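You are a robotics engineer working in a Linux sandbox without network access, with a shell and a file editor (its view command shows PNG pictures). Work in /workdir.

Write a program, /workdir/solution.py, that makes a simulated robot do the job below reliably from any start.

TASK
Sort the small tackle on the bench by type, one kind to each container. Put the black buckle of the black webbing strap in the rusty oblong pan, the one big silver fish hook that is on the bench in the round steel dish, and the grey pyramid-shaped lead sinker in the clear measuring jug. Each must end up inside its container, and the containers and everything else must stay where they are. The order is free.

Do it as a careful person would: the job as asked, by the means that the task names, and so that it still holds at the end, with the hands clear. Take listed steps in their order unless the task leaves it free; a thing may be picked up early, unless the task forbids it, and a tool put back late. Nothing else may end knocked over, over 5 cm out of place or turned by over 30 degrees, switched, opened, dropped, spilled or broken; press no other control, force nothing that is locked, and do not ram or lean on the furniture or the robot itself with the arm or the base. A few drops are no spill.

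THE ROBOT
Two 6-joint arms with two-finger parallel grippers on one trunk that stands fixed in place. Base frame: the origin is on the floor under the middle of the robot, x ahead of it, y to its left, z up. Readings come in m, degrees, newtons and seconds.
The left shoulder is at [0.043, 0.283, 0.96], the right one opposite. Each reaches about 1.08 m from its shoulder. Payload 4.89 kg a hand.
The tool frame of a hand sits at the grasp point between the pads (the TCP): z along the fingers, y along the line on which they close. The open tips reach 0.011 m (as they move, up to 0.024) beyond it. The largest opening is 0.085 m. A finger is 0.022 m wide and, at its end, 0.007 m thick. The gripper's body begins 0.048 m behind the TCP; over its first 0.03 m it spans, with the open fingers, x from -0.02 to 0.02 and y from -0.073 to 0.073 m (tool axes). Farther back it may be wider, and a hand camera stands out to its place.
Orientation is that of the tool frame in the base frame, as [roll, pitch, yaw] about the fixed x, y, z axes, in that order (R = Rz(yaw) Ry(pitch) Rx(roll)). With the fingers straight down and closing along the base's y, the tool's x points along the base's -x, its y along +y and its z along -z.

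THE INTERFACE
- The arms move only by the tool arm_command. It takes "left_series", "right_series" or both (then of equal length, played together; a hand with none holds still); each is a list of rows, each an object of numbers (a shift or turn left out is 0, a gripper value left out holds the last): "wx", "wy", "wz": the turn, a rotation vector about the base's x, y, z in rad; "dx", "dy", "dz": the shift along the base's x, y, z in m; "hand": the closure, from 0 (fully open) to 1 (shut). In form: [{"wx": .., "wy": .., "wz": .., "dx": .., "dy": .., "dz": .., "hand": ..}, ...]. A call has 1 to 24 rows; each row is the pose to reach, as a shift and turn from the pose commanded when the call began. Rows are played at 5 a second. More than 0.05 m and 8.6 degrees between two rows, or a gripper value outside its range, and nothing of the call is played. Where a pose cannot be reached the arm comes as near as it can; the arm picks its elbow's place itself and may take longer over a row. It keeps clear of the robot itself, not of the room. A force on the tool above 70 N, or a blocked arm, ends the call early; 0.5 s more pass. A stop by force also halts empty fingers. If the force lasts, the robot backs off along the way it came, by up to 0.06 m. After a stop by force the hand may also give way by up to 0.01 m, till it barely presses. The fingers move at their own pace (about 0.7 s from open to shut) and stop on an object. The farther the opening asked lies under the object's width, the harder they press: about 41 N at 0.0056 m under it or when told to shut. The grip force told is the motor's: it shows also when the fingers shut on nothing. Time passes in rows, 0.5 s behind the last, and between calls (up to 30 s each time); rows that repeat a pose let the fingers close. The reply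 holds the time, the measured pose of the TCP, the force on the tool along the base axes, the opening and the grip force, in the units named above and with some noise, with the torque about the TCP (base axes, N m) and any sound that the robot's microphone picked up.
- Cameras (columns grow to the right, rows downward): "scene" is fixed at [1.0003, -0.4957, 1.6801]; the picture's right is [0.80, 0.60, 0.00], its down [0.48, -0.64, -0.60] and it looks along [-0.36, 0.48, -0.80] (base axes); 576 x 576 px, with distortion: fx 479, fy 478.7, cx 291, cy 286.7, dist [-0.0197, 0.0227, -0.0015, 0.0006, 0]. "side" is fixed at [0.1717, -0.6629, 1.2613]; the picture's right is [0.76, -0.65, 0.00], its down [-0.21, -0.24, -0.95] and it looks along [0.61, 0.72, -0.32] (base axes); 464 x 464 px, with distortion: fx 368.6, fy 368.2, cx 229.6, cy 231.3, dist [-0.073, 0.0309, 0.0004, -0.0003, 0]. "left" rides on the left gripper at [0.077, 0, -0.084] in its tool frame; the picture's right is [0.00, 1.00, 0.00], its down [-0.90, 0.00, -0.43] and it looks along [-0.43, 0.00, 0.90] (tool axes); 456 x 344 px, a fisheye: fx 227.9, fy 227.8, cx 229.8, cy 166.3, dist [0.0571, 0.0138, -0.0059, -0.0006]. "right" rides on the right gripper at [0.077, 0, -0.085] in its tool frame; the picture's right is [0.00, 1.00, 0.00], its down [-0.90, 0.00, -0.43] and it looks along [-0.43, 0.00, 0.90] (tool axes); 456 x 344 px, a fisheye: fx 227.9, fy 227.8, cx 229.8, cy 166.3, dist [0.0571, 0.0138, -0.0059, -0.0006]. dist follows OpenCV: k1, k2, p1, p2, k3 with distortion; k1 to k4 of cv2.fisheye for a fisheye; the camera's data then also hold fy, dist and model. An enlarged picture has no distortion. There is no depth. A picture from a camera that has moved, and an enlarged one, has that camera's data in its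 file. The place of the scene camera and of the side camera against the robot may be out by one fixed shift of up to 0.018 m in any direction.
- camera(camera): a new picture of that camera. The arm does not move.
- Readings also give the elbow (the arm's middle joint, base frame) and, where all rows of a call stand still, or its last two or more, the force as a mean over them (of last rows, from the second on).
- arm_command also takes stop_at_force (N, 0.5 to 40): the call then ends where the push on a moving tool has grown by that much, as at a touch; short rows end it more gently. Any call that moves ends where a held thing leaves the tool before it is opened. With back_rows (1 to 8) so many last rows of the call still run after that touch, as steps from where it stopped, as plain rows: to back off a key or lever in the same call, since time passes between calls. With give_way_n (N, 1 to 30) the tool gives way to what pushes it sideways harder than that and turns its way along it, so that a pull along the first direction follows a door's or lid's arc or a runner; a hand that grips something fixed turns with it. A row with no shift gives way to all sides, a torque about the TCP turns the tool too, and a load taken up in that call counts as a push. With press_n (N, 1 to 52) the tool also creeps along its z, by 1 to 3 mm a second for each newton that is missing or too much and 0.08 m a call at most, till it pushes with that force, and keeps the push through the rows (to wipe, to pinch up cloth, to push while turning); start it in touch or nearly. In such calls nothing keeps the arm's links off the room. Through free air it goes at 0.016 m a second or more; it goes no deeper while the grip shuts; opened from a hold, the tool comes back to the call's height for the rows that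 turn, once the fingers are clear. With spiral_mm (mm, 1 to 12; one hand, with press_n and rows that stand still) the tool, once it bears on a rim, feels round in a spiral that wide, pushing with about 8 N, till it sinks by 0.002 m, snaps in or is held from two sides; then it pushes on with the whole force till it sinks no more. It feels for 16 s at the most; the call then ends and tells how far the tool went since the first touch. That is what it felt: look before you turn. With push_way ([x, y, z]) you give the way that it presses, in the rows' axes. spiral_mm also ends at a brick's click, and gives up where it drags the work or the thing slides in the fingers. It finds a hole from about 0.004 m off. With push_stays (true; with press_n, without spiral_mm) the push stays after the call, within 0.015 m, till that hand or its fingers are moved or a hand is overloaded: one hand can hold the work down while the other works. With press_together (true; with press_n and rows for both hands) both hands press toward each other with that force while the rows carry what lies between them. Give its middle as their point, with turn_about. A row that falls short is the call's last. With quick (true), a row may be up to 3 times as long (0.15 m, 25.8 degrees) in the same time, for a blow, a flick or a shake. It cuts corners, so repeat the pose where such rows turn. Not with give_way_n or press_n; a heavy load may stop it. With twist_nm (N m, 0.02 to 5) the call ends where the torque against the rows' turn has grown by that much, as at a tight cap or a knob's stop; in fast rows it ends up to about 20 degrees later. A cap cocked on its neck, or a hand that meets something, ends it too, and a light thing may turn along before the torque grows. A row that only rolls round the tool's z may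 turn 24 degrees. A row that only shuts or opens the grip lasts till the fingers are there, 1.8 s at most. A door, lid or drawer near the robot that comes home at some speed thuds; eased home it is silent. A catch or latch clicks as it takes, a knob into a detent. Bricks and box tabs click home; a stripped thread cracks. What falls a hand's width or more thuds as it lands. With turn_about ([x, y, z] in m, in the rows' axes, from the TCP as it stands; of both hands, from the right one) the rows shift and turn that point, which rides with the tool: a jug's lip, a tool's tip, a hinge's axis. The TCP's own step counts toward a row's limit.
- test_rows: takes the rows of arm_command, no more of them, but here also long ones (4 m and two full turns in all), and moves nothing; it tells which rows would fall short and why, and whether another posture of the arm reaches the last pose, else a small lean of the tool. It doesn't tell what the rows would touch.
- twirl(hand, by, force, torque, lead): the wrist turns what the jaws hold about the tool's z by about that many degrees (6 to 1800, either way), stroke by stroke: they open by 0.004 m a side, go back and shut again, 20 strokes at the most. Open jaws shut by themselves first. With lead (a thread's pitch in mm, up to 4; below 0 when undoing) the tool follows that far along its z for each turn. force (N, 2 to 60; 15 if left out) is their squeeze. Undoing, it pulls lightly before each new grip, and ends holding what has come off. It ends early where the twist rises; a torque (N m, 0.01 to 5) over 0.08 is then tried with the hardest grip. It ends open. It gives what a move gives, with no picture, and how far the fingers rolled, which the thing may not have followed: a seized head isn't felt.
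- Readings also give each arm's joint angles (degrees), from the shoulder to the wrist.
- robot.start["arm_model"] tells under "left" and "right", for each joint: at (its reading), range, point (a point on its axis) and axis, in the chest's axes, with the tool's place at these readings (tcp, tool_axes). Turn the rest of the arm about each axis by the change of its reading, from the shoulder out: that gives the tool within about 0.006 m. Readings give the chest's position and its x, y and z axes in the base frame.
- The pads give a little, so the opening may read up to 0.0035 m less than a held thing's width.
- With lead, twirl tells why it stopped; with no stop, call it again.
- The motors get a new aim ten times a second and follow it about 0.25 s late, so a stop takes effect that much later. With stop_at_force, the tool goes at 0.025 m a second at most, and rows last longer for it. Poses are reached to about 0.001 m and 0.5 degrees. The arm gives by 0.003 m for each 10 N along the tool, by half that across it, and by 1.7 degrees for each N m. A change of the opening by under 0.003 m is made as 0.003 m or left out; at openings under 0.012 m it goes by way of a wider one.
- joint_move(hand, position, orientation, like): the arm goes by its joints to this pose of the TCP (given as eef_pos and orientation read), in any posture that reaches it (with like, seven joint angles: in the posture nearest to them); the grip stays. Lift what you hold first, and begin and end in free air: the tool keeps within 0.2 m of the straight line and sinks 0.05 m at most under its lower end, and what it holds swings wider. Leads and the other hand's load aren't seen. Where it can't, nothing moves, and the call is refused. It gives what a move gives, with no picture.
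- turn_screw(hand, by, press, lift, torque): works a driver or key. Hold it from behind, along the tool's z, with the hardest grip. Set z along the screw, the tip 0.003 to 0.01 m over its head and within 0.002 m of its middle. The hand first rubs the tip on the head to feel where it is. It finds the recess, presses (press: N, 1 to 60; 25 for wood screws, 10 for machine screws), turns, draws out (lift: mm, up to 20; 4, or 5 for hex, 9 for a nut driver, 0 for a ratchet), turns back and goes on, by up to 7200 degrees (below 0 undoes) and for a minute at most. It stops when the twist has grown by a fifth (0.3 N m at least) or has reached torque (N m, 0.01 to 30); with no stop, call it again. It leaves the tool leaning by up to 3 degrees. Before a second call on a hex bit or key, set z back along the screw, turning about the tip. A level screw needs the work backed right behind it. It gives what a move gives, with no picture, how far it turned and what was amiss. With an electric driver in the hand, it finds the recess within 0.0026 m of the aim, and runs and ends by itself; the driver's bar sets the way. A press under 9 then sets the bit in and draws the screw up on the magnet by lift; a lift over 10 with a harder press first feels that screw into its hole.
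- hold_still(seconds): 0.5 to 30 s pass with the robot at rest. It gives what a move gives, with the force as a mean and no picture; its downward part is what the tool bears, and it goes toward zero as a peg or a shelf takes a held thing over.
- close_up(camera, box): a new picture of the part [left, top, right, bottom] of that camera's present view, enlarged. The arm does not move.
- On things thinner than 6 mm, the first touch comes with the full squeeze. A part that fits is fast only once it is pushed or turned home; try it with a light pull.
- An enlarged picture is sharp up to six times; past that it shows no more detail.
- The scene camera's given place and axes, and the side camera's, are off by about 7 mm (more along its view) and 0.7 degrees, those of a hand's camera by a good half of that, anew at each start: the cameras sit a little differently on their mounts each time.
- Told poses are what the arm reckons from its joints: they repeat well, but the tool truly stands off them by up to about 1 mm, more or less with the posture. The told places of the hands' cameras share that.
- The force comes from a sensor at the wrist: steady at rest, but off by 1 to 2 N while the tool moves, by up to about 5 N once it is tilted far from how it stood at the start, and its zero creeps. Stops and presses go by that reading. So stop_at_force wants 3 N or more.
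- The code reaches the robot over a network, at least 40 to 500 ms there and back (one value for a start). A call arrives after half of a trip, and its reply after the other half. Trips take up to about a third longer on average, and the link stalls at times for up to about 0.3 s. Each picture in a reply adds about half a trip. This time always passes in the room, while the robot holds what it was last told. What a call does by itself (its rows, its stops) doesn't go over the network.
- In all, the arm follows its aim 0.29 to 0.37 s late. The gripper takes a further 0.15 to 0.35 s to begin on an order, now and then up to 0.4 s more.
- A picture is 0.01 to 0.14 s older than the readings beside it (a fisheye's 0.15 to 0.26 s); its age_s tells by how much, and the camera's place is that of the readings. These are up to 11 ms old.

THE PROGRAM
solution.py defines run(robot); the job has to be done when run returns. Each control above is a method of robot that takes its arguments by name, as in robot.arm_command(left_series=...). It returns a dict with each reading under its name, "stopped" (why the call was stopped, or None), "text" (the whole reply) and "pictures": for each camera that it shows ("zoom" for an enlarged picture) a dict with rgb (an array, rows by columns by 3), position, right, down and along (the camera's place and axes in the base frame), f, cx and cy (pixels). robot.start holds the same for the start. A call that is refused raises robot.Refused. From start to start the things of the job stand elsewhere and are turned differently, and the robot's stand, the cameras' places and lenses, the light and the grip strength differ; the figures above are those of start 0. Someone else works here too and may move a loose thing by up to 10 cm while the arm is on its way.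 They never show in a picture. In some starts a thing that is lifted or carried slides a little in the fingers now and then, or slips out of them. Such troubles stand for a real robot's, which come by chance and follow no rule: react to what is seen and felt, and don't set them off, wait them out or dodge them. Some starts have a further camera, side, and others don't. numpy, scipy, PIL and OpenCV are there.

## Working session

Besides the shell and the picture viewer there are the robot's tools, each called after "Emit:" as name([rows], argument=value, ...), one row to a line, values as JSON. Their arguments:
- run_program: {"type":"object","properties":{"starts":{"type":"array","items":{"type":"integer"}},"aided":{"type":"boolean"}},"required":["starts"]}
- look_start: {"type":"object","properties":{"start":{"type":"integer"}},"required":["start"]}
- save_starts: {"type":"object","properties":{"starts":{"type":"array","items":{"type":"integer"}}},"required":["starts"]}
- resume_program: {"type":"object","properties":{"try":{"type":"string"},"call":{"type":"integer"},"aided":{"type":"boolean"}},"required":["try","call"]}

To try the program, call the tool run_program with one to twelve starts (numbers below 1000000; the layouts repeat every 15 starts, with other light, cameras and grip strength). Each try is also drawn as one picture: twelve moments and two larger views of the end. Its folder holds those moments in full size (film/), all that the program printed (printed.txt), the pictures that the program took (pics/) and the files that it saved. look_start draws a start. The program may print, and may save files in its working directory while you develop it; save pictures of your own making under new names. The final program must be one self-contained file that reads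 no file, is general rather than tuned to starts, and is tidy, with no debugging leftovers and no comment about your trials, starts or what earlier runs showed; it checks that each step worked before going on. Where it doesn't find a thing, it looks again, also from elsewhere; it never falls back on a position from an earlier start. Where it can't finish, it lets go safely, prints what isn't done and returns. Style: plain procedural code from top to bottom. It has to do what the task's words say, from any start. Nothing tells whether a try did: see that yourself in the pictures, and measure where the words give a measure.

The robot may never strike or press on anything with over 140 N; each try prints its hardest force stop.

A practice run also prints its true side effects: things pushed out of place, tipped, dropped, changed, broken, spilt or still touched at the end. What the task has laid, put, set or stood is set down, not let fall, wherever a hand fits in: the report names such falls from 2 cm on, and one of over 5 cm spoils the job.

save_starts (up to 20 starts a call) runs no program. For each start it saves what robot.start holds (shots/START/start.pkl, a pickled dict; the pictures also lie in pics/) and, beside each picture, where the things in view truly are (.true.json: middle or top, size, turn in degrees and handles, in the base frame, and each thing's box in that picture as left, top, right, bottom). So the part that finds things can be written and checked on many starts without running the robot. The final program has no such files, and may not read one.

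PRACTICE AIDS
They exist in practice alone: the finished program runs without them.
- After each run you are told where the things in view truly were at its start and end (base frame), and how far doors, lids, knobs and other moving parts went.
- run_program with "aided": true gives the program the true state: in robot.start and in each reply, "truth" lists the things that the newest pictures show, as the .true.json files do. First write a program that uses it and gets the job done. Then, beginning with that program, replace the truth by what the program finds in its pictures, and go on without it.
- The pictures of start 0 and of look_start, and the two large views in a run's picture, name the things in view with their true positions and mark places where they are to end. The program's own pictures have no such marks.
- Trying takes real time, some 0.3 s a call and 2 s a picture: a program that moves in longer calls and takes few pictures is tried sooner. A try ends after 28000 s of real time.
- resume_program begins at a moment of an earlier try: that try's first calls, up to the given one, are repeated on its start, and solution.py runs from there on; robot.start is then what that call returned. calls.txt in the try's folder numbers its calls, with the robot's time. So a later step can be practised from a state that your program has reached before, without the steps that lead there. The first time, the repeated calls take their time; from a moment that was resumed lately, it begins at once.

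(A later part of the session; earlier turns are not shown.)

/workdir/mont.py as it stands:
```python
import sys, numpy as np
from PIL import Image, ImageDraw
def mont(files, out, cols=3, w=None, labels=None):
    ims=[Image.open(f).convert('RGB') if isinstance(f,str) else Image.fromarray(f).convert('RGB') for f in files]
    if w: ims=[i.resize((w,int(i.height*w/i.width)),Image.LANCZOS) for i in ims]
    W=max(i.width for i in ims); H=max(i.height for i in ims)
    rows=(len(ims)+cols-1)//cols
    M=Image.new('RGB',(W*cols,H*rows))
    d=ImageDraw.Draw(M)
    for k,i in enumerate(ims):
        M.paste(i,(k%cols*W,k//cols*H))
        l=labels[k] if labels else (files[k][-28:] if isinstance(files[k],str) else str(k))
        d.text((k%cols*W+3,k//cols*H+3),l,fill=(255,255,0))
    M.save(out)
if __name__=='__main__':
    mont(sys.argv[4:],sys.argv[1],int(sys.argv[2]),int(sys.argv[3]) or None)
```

```bash
cd /workdir && sed -n 330,680p main.py
```

```text
    return {'model': shape, 'pose': pose, 'parts': parts, 'seen': seen,
            'tones': np.median(tones, 0) if len(tones) else np.zeros(2)}


def merit(fit):
    """How well a fit shows its shape; 0 where its size or its tones are wrong."""
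    (low, high), sizes = fit['model']['tones'], fit['model']['sizes']
    parts = fit['parts'][fit['seen'] > 0.25]
    if not (len(parts) and sizes[0] - 0.06 < fit['pose'][4] < sizes[-1] + 0.11
            and (fit['tones'] > low).all() and (fit['tones'] < high).all()):
        return 0
    return (parts.mean() + 3 * parts.min()) / 4 - strain(fit['pose'])


def convincing(job, name, fit):
    """Whether a fit is good and in a likely place. Steel in the steel dish shows less well than on wood."""
    spot = middle_of(fit)[:2]
    within = [other for other in CONTAINERS if other != name and lies_in(job, spot, other)]
    least = fit['model']['least'] * (0.75 if name == 'hook' and 'dish' in within else 1)
    return (merit(fit) > least and (spot > WORK_AREA[:2]).all() and (spot < WORK_AREA[2:]).all()
            and not (name in CONTAINERS and within))


def keep_best(job, name, fits, in_view):
    """Notes the best of the fits as the named thing's place. False where none is convincing."""
    fits = [fit for fit in fits if fit['seen'].mean() > in_view and convincing(job, name, fit)]
    if fits:
        job['found'][name] = max(fits, key=lambda fit: merit(fit) - fit['model']['least'])
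    return bool(fits)


def find(job, views, name, area):
    """Looks for the named thing in area: on the bench and, if it is small, also on top of something."""
    count = 16 if area == WORK_AREA else 8
    for z in job['bench'] + np.array([0] if name in CONTAINERS else [0, 0.06]):
        fits = [refine(views, shape, pose, shape['free'])
                for shape in MODELS[name] for pose in candidates(views, shape, area, z, count)]
        if keep_best(job, name, fits, 0.7 if name in CONTAINERS else 0.95):
            return True
    return False


def still_there(job, view, name):
    """Whether a view of a part of the container shows it at its place, which it then sets right."""
    fit = job['found'][name]
    fit = refine([view], fit['model'], fit['pose'], [0, 1])
    there = fit['parts'] @ fit['seen'] > fit['model']['least'] * max(fit['seen'].sum(), 1.5)
    if there:
        job['found'][name] = fit
    return there


def off_wood(job, views, cell):
    """For each cell of the work area, how many views show wood there, how many something else, how many a container."""
    counts = 0
    for view in views:
        sheet = top_view(view, WORK_AREA, job['bench'] + 0.007, cell)
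        kind = np.uint8(sheet['tones'][..., 1] < -0.28)
        for fit in [job['found'][name] for name in CONTAINERS if name in job['found']]:
            hull = cv2.convexHull(np.int32(np.rint(cells(sheet, outline_of(fit))[:, ::-1])).copy())
            cv2.fillConvexPoly(kind, hull, 2)
        counts = counts + (kind == np.arange(3)[:, None, None]) * sheet['seen']
    return counts


def map_clutter(job, views):
    """Notes points on all that is neither bare wood nor a container, and which of them are no part of the tackle.

    Big things count as tall, the floor and small things as flat.
    """
    wood, other, hidden = off_wood(job, views, 0.005)
    votes = other - wood - hidden
    _, big = cv2.connectedComponents(cv2.morphologyEx(np.uint8(votes > 0), cv2.MORPH_OPEN, np.ones((11, 11))))
    tall = (big > 0) & ~np.isin(big, big[:14])
    points = np.c_[WORK_AREA[:2] + 0.005 * np.argwhere(votes >= 0), job['bench'] + TALL * tall[votes >= 0]]
    apart = [np.linalg.norm(points - job['found'][thing]['pose'][:3], axis=1) > 0.15
             for thing in LUMP_AREAS if thing in job['found']]
    job['clutter'], job['others'] = points, points[(big[votes >= 0] > 0) | np.all(apart, axis=0)]


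def lump_fit(job, points, thickness):
    """A fit for a lump of no known shape, to be gripped across any of its thickest places."""
    middle, grips = points[thickness.argmax()], []
    while thickness.any() and len(grips) < 8:
        spot = points[thickness.argmax()]
        near = np.linalg.norm(points - spot, axis=1) < 0.028
        x, y = np.linalg.eigh(np.cov(points[near].T))[1][:, 1]
        grips.append((*(1000 * (spot - middle)), np.degrees(np.arctan2(y, x)), 20))
        thickness = thickness * ~near
    grips.append((0, 0, grips[0][2] + 90, 20))
    shape = {'grips': grips, 'flats': (), 'middle': 0, 'slack': 0.03, 'spare': -0.0012}
    return {'model': shape, 'pose': np.r_[middle, job['bench'], 0, 1, 1], 'lump': True}


def find_lump(job, views, name):
    """Looks for the sinker or the strap as a grey lump where there was bare wood, for when it has fallen askew."""
    least, most = LUMP_AREAS.get(name, (0, 0))
    wood, other, hidden = off_wood(job, views, 0.002)
    grid = WORK_AREA[:2] + 0.002 * np.dstack(np.indices(wood.shape))
    distance, nearest = cKDTree(job['others'][:, :2]).query(grid, distance_upper_bound=0.007)
    tall = np.r_[job['others'][:, 2] > job['bench'], False][nearest]
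    doubtful = tall | np.pad((wood + other + hidden)[3:-3, 3:-3] == 0, 3, constant_values=True)
    mask = ((other > wood) | doubtful) & (np.isinf(distance) | tall)
    mask = cv2.morphologyEx(np.uint8(mask), cv2.MORPH_OPEN, np.ones((5, 5)))
    count, labels = cv2.connectedComponents(mask)
    for lump in sorted((labels == label for label in range(1, count)), key=np.sum, reverse=True):
        border = binary_dilation(lump, iterations=6) & ~binary_dilation(lump, iterations=3)
        on_wood = wood[border].sum() > 3.5 * other[border].sum()
        if least < lump.sum() * 0.002 ** 2 < most and on_wood and not doubtful[lump].any():
            job['found'][name] = lump_fit(job, grid[lump], cv2.distanceTransform(mask, cv2.DIST_L2, 5)[lump])
            return True
    return False


def obstacles(job, but=None):
    outlines = [outline_of(job['found'][name]) for name in CONTAINERS if name in job['found'] and name != but]
    return np.concatenate([job['clutter']] + outlines)


# Moving

def pose_of(job, hand):
    turn = Rotation.from_euler('xyz', job['now'][hand + '_orientation'], degrees=True).as_matrix()
    return np.array(job['now'][hand + '_eef_pos']), turn


def gap_of(job, hand):
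    return job['now'][hand + '_finger_gap']


def yaw_of(turn):
    return np.arctan2(-turn[0, 1], turn[1, 1])


def wrapped(angle, period):
    return (angle + period / 2) % period - period / 2


def reach(hand, point):
    return np.linalg.norm(point[..., :2] - ARM_BASE[hand], axis=-1)


def nearer_hand(point):
    return min(ARM_BASE, key=lambda hand: reach(hand, point))


def heading(hand, point):
    """The direction of the arm's plane with the tool at the point."""
    x, y = point[:2] - ARM_BASE[hand]
    return np.arctan2(y, x) + np.arcsin(0.134 / reach(hand, point)) * np.sign(ARM_BASE[hand][1])


def fingertips(gap):
    """How far the fingertips stand out beyond the TCP at this opening."""
    return np.sqrt(0.057 ** 2 - (gap / 2 - 0.0055) ** 2) - 0.0324


def within_reach(hand, point, lean):
    """Whether the arm gets the tool to the point with its fingers leaning outwards by this angle."""
    wrist_out = np.sqrt(reach(hand, point) ** 2 - 0.134 ** 2) - 0.242 * np.sin(lean) - 0.1 * np.cos(lean)
    wrist_up = point[2] - 0.96 + 0.242 * np.cos(lean) - 0.1 * np.sin(lean)
    return np.hypot(wrist_out, wrist_up) < 0.795


def pointing_down(hand, point, yaw, least_lean=0):
    """The tool's orientation at yaw, leaning outwards no more than the arm needs to reach the point."""
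    leans = np.radians(np.arange(45, least_lean - 1, -1))
    lean = leans[within_reach(hand, point, leans)].min(initial=leans[0])
    turn = Rotation.from_rotvec([*(lean * unit(heading(hand, point) - np.pi / 2)), 0]) * Rotation.from_rotvec(yaw * UP)
    return turn.as_matrix() @ FINGERS_DOWN


def crowding(points, tcp, turn, gap, span=0):
    """By how much the points come nearer than is comfortable to the gripper, its camera and a load of this span."""
    x, y, z = ((points - tcp) @ turn).T
    wide = np.interp(-z, (-0.024, 0.01, 0.028, 0.068), (gap / 2 + 0.007, gap / 2 + 0.014, gap / 2 + 0.032, 0.068))
    thick = np.interp(-z, (0, 0.03, 0.07, 0.08), (0.011, 0.02, 0.02, 0.045))
    gripper = np.max([abs(y) - wide, abs(x) - np.maximum(thick, span), z - 0.024], axis=0)
    camera = np.linalg.norm([x - 0.08, y, np.maximum(z + 0.1, 0)], axis=0) - 0.03
    return 0.01 - np.minimum(gripper, camera).min(initial=0.01)


def standing_near(job, point):
    """The points of obstacles that stand up from the bench within the gripper's span of the point."""
    points = obstacles(job)
    return points[(points[:, 2] > job['bench'] + 0.02) & (np.linalg.norm(points[:, :2] - point[:2], axis=1) < 0.2)]


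def way_out(job, point):
    """The level direction that leads from the point away from the walls near it, also from under a rim."""
    walls = [job['clutter'][job['clutter'][:, 2] > job['bench']]]
    for name, fit in job['found'].items():
        if name in CONTAINERS:
            scale = 1.3 if lies_in(job, point, name) else 0.7
            walls.append(placed(fit['pose'], scale * fit['model']['points'].reshape(-1, 3)))
    apart = (point - np.concatenate(walls)) * (1, 1, 0)
    push = (np.linalg.norm(apart, axis=1) + 0.005) ** -6 @ apart
    return push / np.linalg.norm(push)


def wall_within(job, point, distance):
    return (np.linalg.norm(standing_near(job, point)[:, :2] - point[:2], axis=1) < distance).any()


def follow(job, hand, poses, step, **guard):
    """Moves the tool through the poses in straight lines. False where it is stopped on the way or falls short."""
    path = [pose_of(job, hand)]
    for (start, facing), (target, turn) in zip(path + poses, poses):
        swing = Rotation.from_matrix(turn @ facing.T).as_rotvec()
        count = 1 + int(max(np.linalg.norm(target - start) / step, np.linalg.norm(swing) / 0.125))
        path += [(start + share * (target - start), Rotation.from_rotvec(share * swing).as_matrix() @ facing)
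                 for share in (np.arange(count) + 0.5) / count]
    path += 2 * poses[-1:]
    for last in reversed(range(len(path) - 1, 0, -24)):
        (start, facing), *batch = path[max(last - 24, 0):last + 1]
        shifts = [np.r_[target - start, Rotation.from_matrix(turn @ facing.T).as_rotvec()] for target, turn in batch]
        rows = [dict(zip(ROW, shift.tolist())) for shift in shifts]
        job['now'] = job['robot'].arm_command(**{hand + '_series': rows}, **guard)
        if job['now']['stopped']:
            return False
    short = pose_of(job, hand)[0] - poses[-1][0]
    if np.linalg.norm(short) < 0.006:
        return True
    if np.linalg.norm(job['now'][hand + '_ft_force']) > 8:
        job['now'] = job['robot'].arm_command(**{hand + '_series': 2 * [dict(zip(ROW, short.tolist()))]})
    return False


def move(job, hand, target, turn, step=0.045, **guard):
    """Moves the tool straight to one pose, turning the way round that the wrist allows."""
    start, facing = pose_of(job, hand)
    poses = [(target, turn)]
    if abs(yaw_of(turn) - yaw_of(facing)) > 2.4:
        halfway = (start + target) / 2
        poses.insert(0, (halfway, pointing_down(hand, halfway, (yaw_of(turn) + yaw_of(facing)) / 2)))
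    return follow(job, hand, poses, step, **guard)


def move_over(job, hand, spot, z, yaw, step=0.035, **guard):
    target = np.r_[spot[:2], z]
    return move(job, hand, target, pointing_down(hand, target, yaw), step, **guard)


def advance(job, hand, by, step, **guard):
    """Moves the tool along its fingers."""
    start, turn = pose_of(job, hand)
    return move(job, hand, start + by * turn[:, 2], turn, step, **guard)


def rise(job, hand, z):
    start, turn = pose_of(job, hand)
    return start[2] > z - 0.005 or move_over(job, hand, start, z, yaw_of(turn))


def set_gap(job, hand, gap):
    job['now'] = job['robot'].arm_command(**{hand + '_series': [{'hand': float(np.clip(1 - gap / FULL_GAP, 0, 1))}]})


def park(job, hand):
    if np.linalg.norm(pose_of(job, hand)[0] - PARKED[hand]) > 0.01:
        rise(job, hand, job['bench'] + TRAVEL_HEIGHT)
        move(job, hand, PARKED[hand], FINGERS_DOWN)


def travel(job, hand, target, turn):
    """Takes the empty hand to the target above everything on the bench, with the other hand out of the way."""
    park(job, 'left' if hand == 'right' else 'right')
    rise(job, hand, min(target[2], job['bench'] + TRAVEL_HEIGHT))
    return move(job, hand, target, turn)


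# Looking

def snapshot(job, hand, box):
    picture = job['robot'].close_up(camera=hand, box=box)['pictures']['zoom']
    tcp, turn = pose_of(job, hand)
    return {'hand': hand, 'rgb': picture['rgb'], 'f': picture['f'], 'centre': np.array([picture['cx'], picture['cy']]),
            'position': np.array(picture['position']), 'axes': np.array([picture[k] for k in ('right', 'down', 'along')]),
            'fingertips': tcp + turn @ (0.012, 0, 0.026)}


def adjusted(job, view):
    wood = np.float32([np.median(tones_of(view['rgb'])[..., 0]), job['warmth'][view['hand']]])
    return dict(corrected(view, job['fix'][view['hand']]), wood=wood)


def look(job, hand, box):
    return adjusted(job, snapshot(job, hand, box))


def view_pose(hand, point, distance, yaw):
    """The tool's pose from which its camera looks straight down at the point."""
    for lean in range(0, 45, 2):
        turn = pointing_down(hand, point, yaw, lean)
        tcp = point - turn @ (0.07, 0, distance - 0.085)
        if pointing_down(hand, tcp, yaw)[2, 2] <= turn[2, 2] + 1e-6:
            break
    return tcp, turn


def sweep(job, hand):
    """Pictures of this hand's side of the bench, each time from somewhat different places."""
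    aside = 0.03 * min(job['surveys'], 1) * unit(2.4 * job['surveys'])
    views = []
    for spot in SURVEY_SPOTS[hand]:
        target = np.r_[spot + aside, job['bench'] + 0.34]
        travel(job, hand, target, pointing_down(hand, target, 0, 15 * (spot[0] > 0.7)))
        views.append(snapshot(job, hand, WIDE))
    return views


def first_survey(job):
    """Calibrates the cameras on the bench and looks for everything. False where the bench can't be made out."""
    close, wide = [], []
    for hand in ARM_BASE:
        for yaw, height in ((-1.2, 0.18), (0, 0.30), (1.2, 0.18)):
            target = np.r_[CALIBRATION_SPOT[hand], job['bench'] + height]
            travel(job, hand, target, pointing_down(hand, target, yaw))
            close.append(snapshot(job, hand, MEDIUM))
        job['warmth'][hand] = np.percentile([tones_of(view['rgb'])[..., 1] for view in close[-3:]], 70)
        wide += sweep(job, hand)
    job['surveys'] += 1
    result = calibration(close + wide, job['bench'])
    if result is None:
        return False
    job['fix'], job['bench'] = result
    views = [adjusted(job, view) for view in wide]
    for name in MODELS:
        find(job, views, name, WORK_AREA)
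    map_clutter(job, views)
    return True


def look_at(job, spot, distance, yaw, box):
    """A view of the spot on the bench from above."""
    point = np.r_[np.clip(spot[:2], WORK_AREA[:2], WORK_AREA[2:]), job['bench']]
    hand = nearer_hand(point)
    travel(job, hand, *view_pose(hand, point, distance, yaw))
    return look(job, hand, box)


def views_round(job, spot, aside):
    """Wide views of the spot from above and from three sides, each taken when it is asked for."""
    for way, yaw in ((0, 0), (unit(1.3), 0.8), (unit(3.1), 0), (unit(-1.3), -0.8)):
        yield look_at(job, spot[:2] + aside * way, 0.42, yaw, WIDE)


def look_again(job, name, lumps=True):
    """Looks for the thing where it was last, then round about from several sides."""
    if name not in job['found']:
        return False
```

```bash
cd /workdir && sed -n 680,1000p main.py; cat build.py; cat devtail.py; cat ed.py
```

```text
        return False
    spot, views = middle_of(job['found'][name]), []
    if name not in CONTAINERS and find(job, [look_at(job, spot, 0.29, 0, NEAR)], name, around(spot, 0.05)):
        return True
    for view in views_round(job, spot, 0.033 if name in CONTAINERS else 0.1):
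        if find(job, [view], name, around(spot, 0.14)):
            return True
        views.append(view)
    return lumps and find_lump(job, views, name)


def locate(job, name):
    """Looks for the thing near its last place, then all over the bench. True where it has been seen from above."""
    if look_again(job, name):
        return True
    views = [adjusted(job, view) for hand in ARM_BASE for view in sweep(job, hand)]
    job['surveys'] += 1
    known = dict(job['found'])
    if (find(job, views, name, WORK_AREA) or find_lump(job, views, name)) and look_again(job, name):
        return True
    job['found'] = known
    return False


# Handling

def holding(job, hand):
    return gap_of(job, hand) > 0.0004 and job['now'][hand + '_gripper_force'] > 5


def choose_grasp(job, hand, fit):
    """The plainest way to take the thing that keeps clear of its neighbours and hasn't been in vain before."""
    shape, near = fit['model'], standing_near(job, fit['pose'])
    tilts = (0,) if shape['flats'] else (0, -17, 17, -32, 32)
    best, least = None, np.inf
    for (rank, (x, y, across, width)), askew, flip, tilt, aside in product(
            enumerate(shape['grips']), (0, -20, 20), (0, 180), tilts, (0, -0.006, 0.006)):
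        cost = rank + (abs(askew) + abs(tilt)) / 25 + flip / 600 + 100 * abs(aside)
        spot, width = placed(fit['pose'], (x / 1000, y / 1000, 0)), width / 1000 * fit['pose'][4]
        yaw = wrapped(wrapped(fit['pose'][3] + np.radians(across + askew), np.pi) + np.radians(flip), 2 * np.pi)
        if cost >= least or max(abs(yaw), abs(yaw - heading(hand, spot))) > 2.8:
            continue
        turn = pointing_down(hand, spot + 0.025 * UP, yaw) @ Rotation.from_euler('y', tilt, degrees=True).as_matrix()
        opening = min(width + shape['slack'] + 0.012 + abs(askew) / 2000, FULL_GAP)
        tcp = spot + turn @ (aside, 0, -fingertips(opening) - 0.011 * np.tan(np.radians(abs(tilt))))
        in_vain = sum(np.linalg.norm(tcp - old['tcp']) < 0.01 and abs(turn[:, 1] @ old['turn'][:, 1]) ** 8
                      for old in job['in vain'])
        crowded = crowding(near, tcp, turn, opening)
        cost += 300 * crowded + 2 * in_vain
        lean = np.arctan2(turn[:2, 2] @ unit(heading(hand, spot)), -turn[2, 2])
        if cost < least and (tilt == 0 or within_reach(hand, tcp - APPROACH * turn[:, 2], lean)):
            best, least = {'tcp': tcp, 'turn': turn, 'width': width, 'opening': opening, 'crowded': crowded}, cost
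    return best


def touch_down(job, hand, tcp, turn, opening):
    """Comes down along the fingers until they bear on something. True where that is near the place expected."""
    along = turn[:, 2]
    above = tcp - along * (tcp[2] - job['bench'] - 0.19) / along[2]
    set_gap(job, hand, opening)
    if (travel(job, hand, above, pointing_down(hand, above, yaw_of(turn))) and move(job, hand, tcp - APPROACH * along, turn)
            and move(job, hand, tcp - 0.016 * along, turn, 0.005, stop_at_force=4)):
        advance(job, hand, 0.032, 0.002, stop_at_force=4)
    return bool(job['now']['stopped']) and np.linalg.norm(pose_of(job, hand)[0] - tcp) < 0.017


def take(job, hand, grasp, shape):
    """Feels for the surface with open fingers, shuts them and eases the grip. True where they hold the thing."""
    width, opening = grasp['width'], grasp['opening']
    if not touch_down(job, hand, grasp['tcp'], grasp['turn'], opening):
        return False
    advance(job, hand, fingertips(opening) - fingertips(width) - shape['spare'], 0.02)
    set_gap(job, hand, width - shape['slack'] - 0.001)
    if not (holding(job, hand) and abs(gap_of(job, hand) - width) < shape['slack']):
        return False
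    if gap_of(job, hand) > 0.015:
        set_gap(job, hand, gap_of(job, hand) - shape['slack'] / 4)
    return holding(job, hand)


def slide_out(job, hand, fit):
    """Slides a flat thing away from a wall under the shut fingertips. False where they have no room for that."""
    away = way_out(job, middle_of(fit))
    for outward, (x, y) in product((0, 0.007), fit['model']['flats']):
        tcp = placed(fit['pose'], (x / 1000, y / 1000, fit['model']['level'])) + outward * away + fingertips(0) * UP
        turn = pointing_down(hand, tcp, wrapped(np.arctan2(away[1], away[0]), np.pi))
        if crowding(standing_near(job, tcp), tcp, turn, 0) < 0.009:
            if touch_down(job, hand, tcp, turn, 0):
                move(job, hand, pose_of(job, hand)[0] + SLIDE * away, turn, 0.006, press_n=6)
                fit['pose'][:3] += SLIDE * away
            return True
    return False


def pick(job, hand, thing):
    """Looks at the thing once more and grips it. Gives where the load's middle is in the tool's frame, or None.

    After failures it tries by turns to slide the thing into the open and to take it as a mere lump.
    """
    fit, failures = job['found'][thing], job['failures']
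    job['failures'] += 1
    if 'lump' in fit or (failures % 3 == 2 and thing in LUMP_AREAS):
        seen = find_lump(job, list(views_round(job, middle_of(fit), 0.1)), thing)
    else:
        travel(job, hand, *view_pose(hand, middle_of(fit), 0.28, wrapped(fit['pose'][3], np.pi)))
        seen = find(job, [look(job, hand, NEAR)], thing, around(middle_of(fit), 0.04))
    if not seen and not failures:
        return None
    fit = job['found'][thing]
    grasp = choose_grasp(job, hand, fit)
    cramped = grasp['crowded'] > 0.008 or (failures and wall_within(job, middle_of(fit), 0.05))
    if cramped and failures % 3 != 2 and slide_out(job, hand, fit):
        return None
    if not take(job, hand, grasp, fit['model']):
        job['in vain'].append(grasp)
        set_gap(job, hand, grasp['opening'])
        return None
    job['failures'] = 0
    tcp, turn = pose_of(job, hand)
    return np.zeros(3) if 'lump' in fit else (middle_of(fit) - tcp) @ turn


def back_off(job, hand, span):
    """Draws a load just gripped out from under any rim, so that lifting it can't catch there."""
    tcp, turn = pose_of(job, hand)
    if not wall_within(job, tcp, span + 0.015) or any(lies_in(job, tcp, name) for name in CONTAINERS):
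        return True
    return move(job, hand, tcp + 0.03 * way_out(job, tcp) + 0.005 * UP, turn, 0.01)


def table_points(hands):
    """A grid over the part of the work area that all these hands reach with ease."""
    grid = np.mgrid[WORK_AREA[0]:WORK_AREA[2]:0.02, WORK_AREA[1]:WORK_AREA[3]:0.02].reshape(2, -1).T
    return grid[np.all([reach(hand, grid) < UPRIGHT_REACH - 0.05 for hand in hands], axis=0)]


def route(job, hand, start, end, goal):
    """The point to pass between start and end that keeps a load most over bare wood."""
    points = obstacles(job, but=goal)
    berths = ((cKDTree(points[:, :2]), 0.06), (cKDTree(points[points[:, 2] > job['bench'] + 0.02, :2]), 0.11))
    passes = np.r_[[(start + end) / 2], table_points([hand])]
    cost = 0.02 * (np.arange(len(passes)) > 0)
    for point, (tree, berth) in product((start, end), berths):
        free = tree.query(np.linspace(point, passes, 20), distance_upper_bound=berth)[0]
        cost += np.linalg.norm(passes - point, axis=1) * (0.5 + 4 * np.clip(1 - free / berth, 0, 1).mean(0))
    return passes[cost.argmin()]


def clear_height(job, hand, spot, yaw, span):
    """The lowest height at which the hand and its load pass over the spot."""
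    near = standing_near(job, spot)
    for z in job['bench'] + np.arange(CARRY_HEIGHT, TRAVEL_HEIGHT, 0.005):
        tcp = np.r_[spot[:2], z]
        if crowding(near, tcp - 0.004 * UP, pointing_down(hand, tcp, yaw), gap_of(job, hand) + 0.02, span + 0.01) <= 0:
            break
    return z


def carry(job, hand, spot, yaw, span, goal=None):
    """Carries the load to the spot, as low as the things on the way allow. True where it is still held there."""
    tcp, turn = pose_of(job, hand)
    start = tcp - 0.03 * turn[:, 2]
    corners = [start[:2], route(job, hand, start[:2], spot[:2], goal), spot[:2]]
    way = [point for a, b in zip(corners, corners[1:])
           for point in np.linspace(a, b, 1 + int(np.linalg.norm(b - a) / 0.034), endpoint=False)] + corners[2:]
    yaws = np.linspace(yaw_of(turn), yaw, len(way))
    heights = maximum_filter1d([clear_height(job, hand, point, angle, span) for point, angle in zip(way, yaws)], 3)
    if goal:
        outline = outline_of(job['found'][goal])
        near = cKDTree(outline[:, :2]).query(way)[0] < 0.15
        heights[near] = np.maximum(heights[near], outline[:, 2].max() + OVER_RIM)
    points = [*np.c_[way, heights], np.r_[spot[:2], max(spot[2], job['bench'] + CARRY_HEIGHT)]]
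    poses = [(point, pointing_down(hand, point, angle)) for point, angle in zip(points, [*yaws, yaw])]
    return follow(job, hand, [(start, turn)] + poses, 0.035) and holding(job, hand)


def lower(job, hand, spot, surface, yaw):
    """Lowers the load until it bears on something. True where that was near the surface expected."""
    move_over(job, hand, spot, surface + 0.005, yaw, 0.0035, stop_at_force=3)
    return pose_of(job, hand)[0][2] < surface + 0.042


def barest_patch(job):
    """The middle of the barest patch of the bench that both hands reach."""
    spots = table_points(ARM_BASE)
    return np.r_[spots[cKDTree(obstacles(job)[:, :2]).query(spots)[0].argmax()], job['bench']]


def set_down(job, hand, span):
    spot = barest_patch(job)
    if carry(job, hand, spot, 0, span):
        lower(job, hand, spot, job['bench'], 0)


def withdraw(job, hand):
    if pose_of(job, hand)[0][2] < job['bench'] + 0.14:
        advance(job, hand, -0.07, 0.02)


def let_go(job, hand):
    set_gap(job, hand, max(gap_of(job, hand) + 0.01, 0.032))
    withdraw(job, hand)


def release_pose(job, hand, container, load):
    """Where the TCP lets go in the container, and the yaw at which the gripper has most room there."""
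    fit = job['found'][container]
    start, facing = pose_of(job, hand)
    near, spot = standing_near(job, fit['pose']), fit['pose'][:3] + fit['model']['release'] * UP
    if container == 'pan':
        # At the pan's far end the buckle draws most of its strap in after it.
        spot[:2] += 0.04 * unit(fit['pose'][3]) * np.sign(unit(fit['pose'][3]) @ (spot - start)[:2])
    options = []
    for yaw in np.radians(np.arange(-95, 96, 5)):
        turn = pointing_down(hand, spot, yaw)
        tcp = spot if container == 'jug' else spot - (turn @ load) * (1, 1, 0)
        cost = crowding(near, tcp, turn, gap_of(job, hand) + 0.03) + 0.002 * abs(yaw - yaw_of(facing))
        options.append((cost, tcp, yaw))
    return min(options, key=lambda option: option[0])[1:]


def enter_jug(job, hand, load, span):
    """Makes sure from above that the jug is there, and dips the load into it as deep as the hand fits."""
    for sightings in range(3):
        tcp, yaw = release_pose(job, hand, 'jug', load)
        above = outline_of(job['found']['jug'])[:, 2].max() + OVER_RIM
        if not carry(job, hand, np.r_[tcp[:2], above], yaw, span, 'jug'):
            return False
        if still_there(job, look(job, hand, WIDE), 'jug') or sightings == 2:
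            tcp[:2] = job['found']['jug']['pose'][:2]
            return (move_over(job, hand, tcp, above - 0.005, yaw)
                    and move_over(job, hand, tcp, tcp[2], yaw, 0.004, stop_at_force=3))
        if not (move(job, hand, *view_pose(hand, tcp * (1, 1, 0) + job['bench'] * UP, 0.42, yaw), 0.035)
                and find(job, [look(job, hand, WIDE)], 'jug', around(tcp, 0.14))):
            break
    return False


def place(job, hand, thing, container, load, span):
    """Carries the load into the container. False where it is lost on the way or the container can't be entered."""
    if container == 'jug':
        return enter_jug(job, hand, load, span)
    tcp, yaw = release_pose(job, hand, container, load)
    if 'lump' in job['found'][thing]:
        # The buckle may hang anywhere below the grip, so the whole strap is lifted, and only from out in the open.
        there = (np.linalg.norm(pose_of(job, hand)[0] - barest_patch(job)) < 0.07
                 and rise(job, hand, tcp[2] + STRAP_LIFT) and move_over(job, hand, tcp, tcp[2] + STRAP_LIFT, yaw, 0.02)
                 and move_over(job, hand, tcp, job['bench'] + 0.1, yaw, 0.02))
    else:
        there = carry(job, hand, tcp, yaw, span, container)
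    return there and lower(job, hand, tcp, job['bench'] + job['found'][container]['model']['floor'], yaw)


def transfer(job, thing, container):
    """Takes the thing into its container, or to where the other hand can take over."""
    goal, spot = job['found'][container], middle_of(job['found'][thing])
    hand = min(ARM_BASE, key=lambda hand: max(reach(hand, goal['pose']), reach(hand, spot) + 0.04)
               + max(reach(hand, spot), UPRIGHT_REACH) * 100)
    load = pick(job, hand, thing)
    if load is None:
        withdraw(job, hand)
        return
    span = radius_of(MODELS[thing][0])
    in_reach = hand == nearer_hand(goal['pose']) or reach(hand, goal['pose']) < goal['model']['reach']
    job['put in'][thing] = back_off(job, hand, span) and in_reach and place(job, hand, thing, container, load, span)
    if not job['put in'][thing] and holding(job, hand):
        set_down(job, hand, span)
    fit, (tcp, turn) = job['found'][thing], pose_of(job, hand)
    fit['pose'][:2] += (tcp + turn @ load - middle_of(fit))[:2]
    let_go(job, hand)


def is_in(job, thing, container):
    return thing in job['found'] and lies_in(job, middle_of(job['found'][thing]), container)


def put_away(job, thing, container):
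    """Brings the thing into its container, and says how that ended."""
    misses = retakes = job['failures'] = 0
    for _ in range(ATTEMPTS):
        if not locate(job, container) and not locate(job, container):
            return f'Not done: the {container} for the {thing} is not found.'
        put_in = job['put in'].get(thing) and is_in(job, thing, container)
        if put_in:
            seen = look_again(job, thing, lumps=container == 'pan' and 'lump' in job['found'][thing])
        else:
            seen = locate(job, thing)
        if is_in(job, thing, container):
            if not seen:
                return f'The {thing} left the hand in the {container}, but is not made out there.'
            # A buckle that got away at the pan's rim has left its strap outside, and is drawn further in.
            if put_in or container != 'pan' or retakes == 2:
                return f'The {thing} lies in the {container}.'
            retakes += 1
        if seen:
            transfer(job, thing, container)
        else:
            misses += 1
            if misses == 2:
                return f'Not done: the {thing} is not found.'
    return f'Not done: the {thing} could not be brought into the {container}.'


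def run(robot):
    job = {'robot': robot, 'now': robot.start, 'bench': ROUGH_BENCH_HEIGHT, 'warmth': {}, 'found': {}, 'surveys': 0,
           'in vain': [], 'put in': {}}
    outcome = {thing: f'Not done: the {thing} is not in the {container}.' for thing, container in JOBS}
    try:
        if first_survey(job) or first_survey(job):
            for thing, container in 2 * JOBS:
                outcome[thing] = put_away(job, thing, container)
    except robot.Refused as refusal:
        print('The robot refused a command:', refusal)
    for hand in ARM_BASE:
        if holding(job, hand):
            set_down(job, hand, 0.05)
            let_go(job, hand)
        park(job, hand)
    print('\n'.join(outcome.values()))
import sys
s = open('main.py').read()
if len(sys.argv) > 1: s += open('devtail.py').read().replace('__DROPS__', sys.argv[1])
open('solution.py', 'w').write(s)
compile(s, 'solution.py', 'exec')


# ---- development wrapper ----
import pickle, time, traceback
DEV = {'log': [], 'views': [], 'brief': []}
DROPS = __DROPS__
def _log(*a):
    DEV['log'].append(' '.join(str(x) for x in a)); open('log.txt', 'w').write('\n'.join(DEV['log']))
def _wrap(name, after=None, before=None):
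    f = globals()[name]
    def g(*a, **k):
        if before: before(*a, **k)
        r = f(*a, **k)
        if after: after(r, *a, **k)
        return r
    globals()[name] = g
def _state(job, hand):
    n = job['now']
    return f"{hand} t={n['clock']} p={np.round(np.array(n[hand+'_eef_pos'])-job['bench']*UP,4)} o={n[hand+'_orientation']} F={n[hand+'_ft_force']} gap={n[hand+'_finger_gap']} gf={n[hand+'_gripper_force']} stop={n['stopped']}"
def _snap(r, job, hand, box):
    r['truth'] = DEV.get('truth'); r['id'] = len(DEV['views']); DEV['views'].append(r); _log('  picture', r['id'])
def _adj(r, job, view): DEV['views'][view['id']] = r
def _find(r, job, views, name, area, *a):
    f = job['found'].get(name)
    _log('FIND', name, [v['id'] for v in views], np.round(area, 2), r and (f"{np.round(f['pose']-np.r_[0, 0, job['bench'], 0, 0, 0], 4)} m{merit(f):.2f} {np.round(f['parts'], 2)} {np.round(f['tones'], 2)}"))
    if not r: DEV['brief'].append('no-' + name[0])
_wrap('still_there', lambda r, job, view, name: _find(r, job, [view], name, [0]))
_wrap('choose_grasp', lambda r, job, hand, fit: _log('GRASP', np.round(r['tcp'], 3), np.round(Rotation.from_matrix(r['turn']).as_euler('xyz', degrees=True)), round(r['width'], 3)))
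def _step(name):
    def after(r, job, *a):
        _log(name.upper(), [x for x in a if isinstance(x, str)], r if isinstance(r, (bool, np.bool_, str, type(None))) else 'ok')
        if name in ('pick',) and (r is None or r is False or r is np.False_): DEV['brief'].append('miss')
    return after
def _moved(r, job, hand, poses, *a, **k):
    target = poses[-1][0]
    if len(poses) > 2: _log('   way', np.round([p[0][2] - job['bench'] for p in poses], 3))
    _log('   move', _state(job, hand), 'off=%.1f' % (1000*np.linalg.norm(pose_of(job, hand)[0]-target)), k or '')
    if 'left the tool' in str(job['now']['stopped']): DEV['brief'].append('SLIP')
_wrap('snapshot', _snap); _wrap('adjusted', _adj); _wrap('find', _find); _wrap('follow', _moved)
_wrap('set_gap', lambda r, job, hand, gap: _log('   grip', _state(job, hand)))
for _n in ('pick', 'place', 'set_down', 'put_away', 'lower', 'first_survey'): _wrap(_n, _step(_n))
_wrap('first_survey', lambda r, job: (DEV.update(job=job), _log('bench', job['bench'], job['warmth'])))
_wrap('find_lump', lambda r, job, views, name: r and (_log('LUMP', name, [v['id'] for v in views], np.round(job['found'][name]['pose'][:2], 3), np.round(job['found'][name]['model']['grips'])[:, :3].tolist()), DEV['brief'].append('lump')))
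class _Proxy:
    def __init__(s, robot): s.r = robot; s.start = robot.start; s.Refused = robot.Refused; s.close_up = s._close
    def _close(s, **k):
        r = s.r.close_up(**k); DEV['truth'] = r.get('truth'); return r
    def arm_command(s, **k):
        key = [x for x in k if x.endswith('_series')][0]
        if DEV.get('drop') and len(k[key]) > 5:
            (lo, hi), thing, gap, here, outline = DEV.pop('drop'); rows = k[key]
            rng = np.random.default_rng(len(DEV['log']) + int(gap * 1e5)); d = rng.uniform(lo, hi) / 1000
            A = np.array([[r[c] for c in ROW] for r in rows]); t = np.arange(2, len(rows) - 1, 0.05)
            F = np.array([np.interp(t, np.arange(len(rows)), c) for c in A.T]).T
            hull = cv2.convexHull(np.float32(outline[:, :2]))
            dist = np.array([-cv2.pointPolygonTest(hull, tuple(map(float, p)), True) for p in (here + F[:, :3])[:, :2]])
            i = np.argmax(dist < d); row = dict(zip(ROW, F[i].tolist()))
            s.r.arm_command(**{key: rows[:int(t[i]) + 1][:22] + [row, row]})
            r = s.r.arm_command(**{key: [{'hand': 1 - (gap + 0.008) / FULL_GAP}]})
            _log('DROPPED', thing, round(d * 1000), len(rows)); DEV['brief'].append('DROP-' + thing[0])
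            return dict(r, stopped='dropped')
        return s.r.arm_command(**k)
def _before_place(job, hand, thing, container, *a):
    if DROPS.get(thing) and not (thing == 'buckle' and 'lump' in job['found'][thing]):
        DEV['drop'] = (DROPS[thing].pop(0), thing, gap_of(job, hand), pose_of(job, hand)[0], outline_of(job['found'][container]))
_wrap('slide_out', lambda r, *a: (_log('SLIDE', r), r and DEV['brief'].append('slide')))
if DROPS.get('only'): JOBS = tuple(j for j in JOBS if j[0] in DROPS['only'])
_wrap('place', lambda *a: DEV.pop('drop', None), _before_place)
_run = run
def run(robot):
    np.set_printoptions(suppress=True, linewidth=250)
    t = time.process_time()
    try: _run(_Proxy(robot))
    except Exception: print(traceback.format_exc()[-900:]); _log(traceback.format_exc())
    job = DEV.get('job', {})
    pickle.dump({'views': DEV['views'], 'job': {k: v for k, v in job.items() if k not in ('robot', 'now')}}, open('views.pkl', 'wb'))
    from itertools import groupby
    print(' '.join(k + (f'*{n}' if n > 1 else '') for k, n in ((k, len(list(g))) for k, g in groupby(DEV['brief'])))[:500], 'cpu %.0f' % (time.process_time() - t))
def edit(path, *pairs):
    s = open(path).read()
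    for a, b in zip(pairs[::2], pairs[1::2]):
        assert s.count(a) == 1, (s.count(a), a)
        s = s.replace(a, b)
    open(path, 'w').write(s)
def between(path, start, end, new):
    s = open(path).read()
    a = s.index(start); b = s.index(end, a) if end else len(s)
    open(path, 'w').write(s[:a] + new + s[b:])
```

```bash
cd /workdir && ls; ls runs 2>/dev/null | tail; cat story.py; cat dv.py; cat brief.sh seg.sh; cat t_v.py
```

```text
aided2.py
base_aided.py
brief.sh
build.py
collect.py
collect2.py
data.py
devtail.py
dv.py
e1.py
e2.py
e3.py
e4.py
e5.py
e6.py
ed.py
exp1.py
main.py
main_old1.py
main_old2.py
mont.py
pics
runs
seg.sh
shots
solution.py
start0
story.py
t_all.py
t_cal.py
t_find.py
t_h.py
t_j.py
t_k.py
t_l.py
t_m.py
t_mos.py
t_n.py
t_p.py
t_q.py
t_r.py
t_s.py
t_shape.py
t_sv.py
t_u.py
t_v.py
t_w.py
t_x.py
tmp
vision.py
014_start35
015_start25
015_start26
015_start27
015_start30
016_start21
016_start22
016_start23
016_start24
016_start28
from dv import *
import re
NAMES = {'hook': 'big fishing hook', 'sinker': 'small lead pyramid sinker', 'buckle': 'strap buckle'}
run = sys.argv[1]; V, job = load(run); L = open(f'runs/{run}/log.txt').read().split('\n')
want = sys.argv[2:] or list(NAMES); out = []; cur = None; last = None; lastp = ''
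def mm(x): return ','.join(str(int(round(float(a) * 1000))) for a in x)
for l in L:
    m = re.match(r'(FIND|LUMP) (hook|sinker|buckle) \[([\d, ]+)\] \[([^\]]*)\] (.*)', l)
    if l.startswith('   move'):
        lastp = mm(re.search(r'p=\[([^\]]*)\]', l).group(1).split())
        if cur in want and 'left the tool' in l: out.append(f'SLIP@{lastp}\n')
        if cur in want and 'force on the tool' in l: out.append('touch' + lastp.split(',')[-1])
    if m:
        cur = m.group(2); ids = [int(i) for i in m.group(3).split(',')]
        if cur not in want: continue
        t = [t for i in ids for t in V[i].get('truth') or [] if t['name'] == NAMES[cur]]
        if t and (last is None or np.linalg.norm(np.array(t[0]['centre']) - last) > 0.006):
            last = np.array(t[0]['centre']); out.append(f"<T {mm(last - job['bench'] * UP)} t{t[0]['tilt']}>")
        if m.group(1) == 'LUMP': out.append(f'L{ids[0]}:{mm(m.group(4).split())}')
        elif m.group(5) == 'False': out.append(f'x{ids[0]}')
        else:
            q = re.match(r'\[([^\]]*)\] (m\S+)', m.group(5)); p = q.group(1).split()
            out.append(f"{ids[0]}:{mm(p[:3] if float(p[2]) > 0.01 else p[:2])}{q.group(2).replace('m0', 'm')}")
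    elif cur in want:
        if l.startswith('DROPPED'): out.append(f'DROP@{lastp}\n')
        elif l.startswith('PICK'): out.append('GOT' if l.endswith('ok') else 'miss;')
        elif l.startswith('SLIDE True'): out.append('slide')
        elif l.startswith('GRASP'): out.append('G' + re.sub(r'[ .]+', ' ', l.split('] [')[1].split(']')[0]).strip().replace(' ', '/') + 'w' + l.split('.')[-1])
        elif l.startswith('PLACE') and l.endswith('True'): out.append('PLACED\n')
        elif l.startswith('SET_DOWN'): out.append('setdown\n')
        elif l.startswith('PUT_AWAY'): out.append('END\n')
s = ' '.join(out); s = re.sub(r'(x\d+)( x\d+)+ (x\d+)', r'\1..\3', s); print(run, s)
import pickle, sys, numpy as np, cv2
from main import *
from mont import mont
np.set_printoptions(suppress=True, linewidth=220, precision=3)
def load(run):
    D = pickle.load(open(f'runs/{run}/views.pkl', 'rb')); return D['views'], D['job']
def draw(v, fits=()):
    im = v['rgb'].copy()
    for f in fits:
        if f:
            for p in project(v, placed(f['pose'], f['model']['points'][:, ::3])).reshape(-1, 2): cv2.circle(im, (int(round(p[0])), int(round(p[1]))), 1, (0, 255, 0), -1)
    return im
def allfits(job, views, name, area, rise=0, count=5):
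    R = [refine(views, s, q, s['free'] + [2]*(len(views) > 1 and 'grip' in s)) for s in MODELS[name] for q in candidates(views, s, area, job['bench']+rise, count)]
    return sorted(R, key=lambda r: -r['parts'].mean())
def desc(r): return f"{r['pose']} m{merit(r):.2f} parts{r['parts']} seen{r['seen']} t{r['tones']}"
if __name__ == '__main__':
    ims, lab = [], []
    for a in sys.argv[3:]:
        if '_' in a: V, job = load(a); run = a
        else: ims.append(V[int(a)]['rgb']); lab.append(run + ' ' + a)
    mont(ims, 'tmp/a.png', int(sys.argv[1]), int(sys.argv[2]), lab)
#!/bin/bash
grep -v '^   \(move\|grip\|way\)' runs/$1/log.txt | grep -v 'picture\|False$\|FIND \(pan\|dish\|jug\)\|^LOWER\|^bench\|FIRST' | sed -E 's/\] \[[^]]*\] \[/] [/; s/ +/ /g; s/(m0\.[0-9]+) .*/\1/; s/^(LUMP [a-z]+ [^]]*\] [^]]*\]).*/\1/; s/\[.(left|right).(, .[a-z]+.)*\] //; s/ 1\. \]/]/; s/FIND //' | tail -n +4 | tr '\n' ';' | sed 's/\(PICK None\|DROPPED[^;]*\|SET_DOWN None\|PLACE True\);/\1\n/g'
#!/bin/bash
r=$1; shift
for k in "$@"; do sed -n "/\(FIND\|LUMP\) [a-z]* \[\([0-9, ]* \)\?$k\] .*\(m0\|\]\]\)/,/PICK/p" runs/$r/log.txt | sed -E 's/(right|left) t=[0-9.]* //; s/stop=stopped in row ([0-9]+).*/STOP/; s/stop=None//; s/ +/ /g' | cut -c1-170; done
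from dv import *
import glob
from multiprocessing import Pool
B = sum([pickle.load(open(p,'rb')) for p in sorted(glob.glob('tmp/B?.pkl'))], [])
def one(b):
    out = []
    for s in MODELS['buckle']:
        R = [refine([b['v']], s, q, s['free']) for q in candidates([b['v']], s, b['area'], b['bench'], 8)]
        e = [np.linalg.norm(r['pose'][:2] - b['t']['centre'][:2]) for r in R]
        out.append('%.2f/%.2f' % (max([merit(r) for r, d in zip(R, e) if d < 0.005], default=0), max([merit(r) for r, d in zip(R, e) if d >= 0.005], default=0)))
    return b['t']['tilt'], f"{b['run'][1:3]}.{b['run'][-2:]}.{b['v']['id']}{'W' if b['area'][2]-b['area'][0] > 0.2 else 'N'} t{b['t']['tilt']} " + ' '.join(out)
if __name__ == '__main__':
    cv2.setNumThreads(0)
    with Pool(2) as p: print(' | '.join(x[1] for x in sorted(p.map(one, B))))
```

```bash
cd /workdir && for r in 22 24; do python story.py 016_start$r buckle; done; python story.py 016_start24 sinker | cut -c1-2500
```

```text
016_start22 <T 772,22,5 t0> 3:771,23m.70 42:772,23m.68 43:772,23m.67 G180/0/138w025 touch20 GOT DROP@772,22,22
 <T 764,-60,2 t180> x45..x49 L46:756,-50 L50:756,-50 G180/17/141w02 touch20 GOT touch30 setdown
 <T 657,-187,3 t175> x55..x59 L56:650,-188 L60:604,-206 G180/0/162w02 touch18 GOT touch27 PLACED
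 <T 542,81,7 t175> x65..x67 68:485,-50m.60 x69 miss; x71..x73 74:583,65m.28 x75 G-180/0/-108w025 touch30 slide miss; <T 527,40,7 t175> x77..x79 80:488,-12m.61 G-180/0/-116w025 touch19 miss; x86..x105 END
 x118..x136 137:517,430m.56 x145..x149 END

016_start24 <T 643,7,4 t0> 3:644,7m.62 85:643,7m.66 86:644,7m.66 G-180/0/-110w025 touch22 GOT DROP@644,7,23
 88:559,-41m.40 89:559,-41m.41 G-180/0/-138w025 touch24 GOT DROP@576,-9,31
 91:516,-98m.60 92:516,-97m.61 G-180/0/-131w025 touch34 slide miss; x94..x96 97:417,-44m.57 x98 G180/0/94w025 slide miss; 100:425,-24m.60 G180/0/90w025 touch22 miss; x106..x108 109:410,-14,60m.57 110:425,-2m.56 G180/0/93w025 touch22 miss; x112..x131 END
 x178..x196 197:959,463,60m.30 x205..x209 END

016_start24 <T 465,272,9 t4> 3:448,268m.73 15:448,268m.74 16:448,268m.74 G-180/0/-166w02 touch23 GOT DROP@452,269,26
 <T 566,-71,7 t89> x18 19:584,-72m.75 20:584,-72m.59 G-180/-17/-178w02 touch26 GOT DROP@613,-53,33
 <T 750,-69,7 t89> x22 23:755,-86m.78 x24 miss; x26 27:755,-85m.64 x28 G-180/32/-173w052 touch20 miss; <T 752,-62,7 t89> x30 31:755,-80m.63 G-180/32/-178w052 miss; <T 755,-56,7 t89> 37:757,-73m.66 38:756,-73m.63 G180/32/177w05 touch21 miss; <T 758,-50,7 t89> 40:757,-68m.64 41:757,-68m.61 G180/32/175w045 touch22 miss; <T 763,-42,7 t89> 43:761,-60m.76 G-180/32/-171w048 touch18 miss; <T 763,-36,7 t89> 49:760,-54m.67 x50 G180/32/170w045 touch22 miss; x52 53:763,-49m.76 x54 G180/32/169w049 touch20 miss; <T 768,-26,7 t89> 56:765,-44m.77 G-180/32/-173w048 touch18 miss; <T 768,-19,7 t89> 62:766,-37m.75 x63 G180/32/168w047 touch21 miss; 65:766,-33m.70 x66 G-180/32/-172w045 touch19 miss; <T 768,-8,7 t89> 68:766,-26m.62 G180/32/171w045 touch22 miss; END
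 x140 141:768,-21m.70 x142 miss; 144:767,-21m.62 x145 G180/32/169w045 touch22 miss; x147 148:769,-16m.64 L149:536,-74 G-180/-17/-151w02 touch22 GOT PLACED
 x155 156:687,-145m.61 157:690,-145m.57 G180/17/102w017 touch25 miss; x159 x160 161:770,-15m.63 x162 G180/32/170w049 touch20 miss; 164:772,-9m.68 L165:662,-150 G180/17/110w02 touch21 GOT PLACED
 174:754,-242m.55 END
```

```bash
cd /workdir && python dv.py 4 400 016_start22 65 68 74 80 016_start24 92 94 97 100 23 24 38 41; ls runs/016_start24 runs/016_start24/film
```

```text
runs/016_start24:
calls.txt
film
film.png
log.txt
pics
printed.txt
solution.py
views.pkl

runs/016_start24/film:
00_0s.png
01_56s.png
02_128s.png
03_208s.png
04_334s.png
05_522s.png
06_714s.png
07_980s.png
08_1208s.png
09_1490s.png
10_1740s.png
11_2081s.png
```

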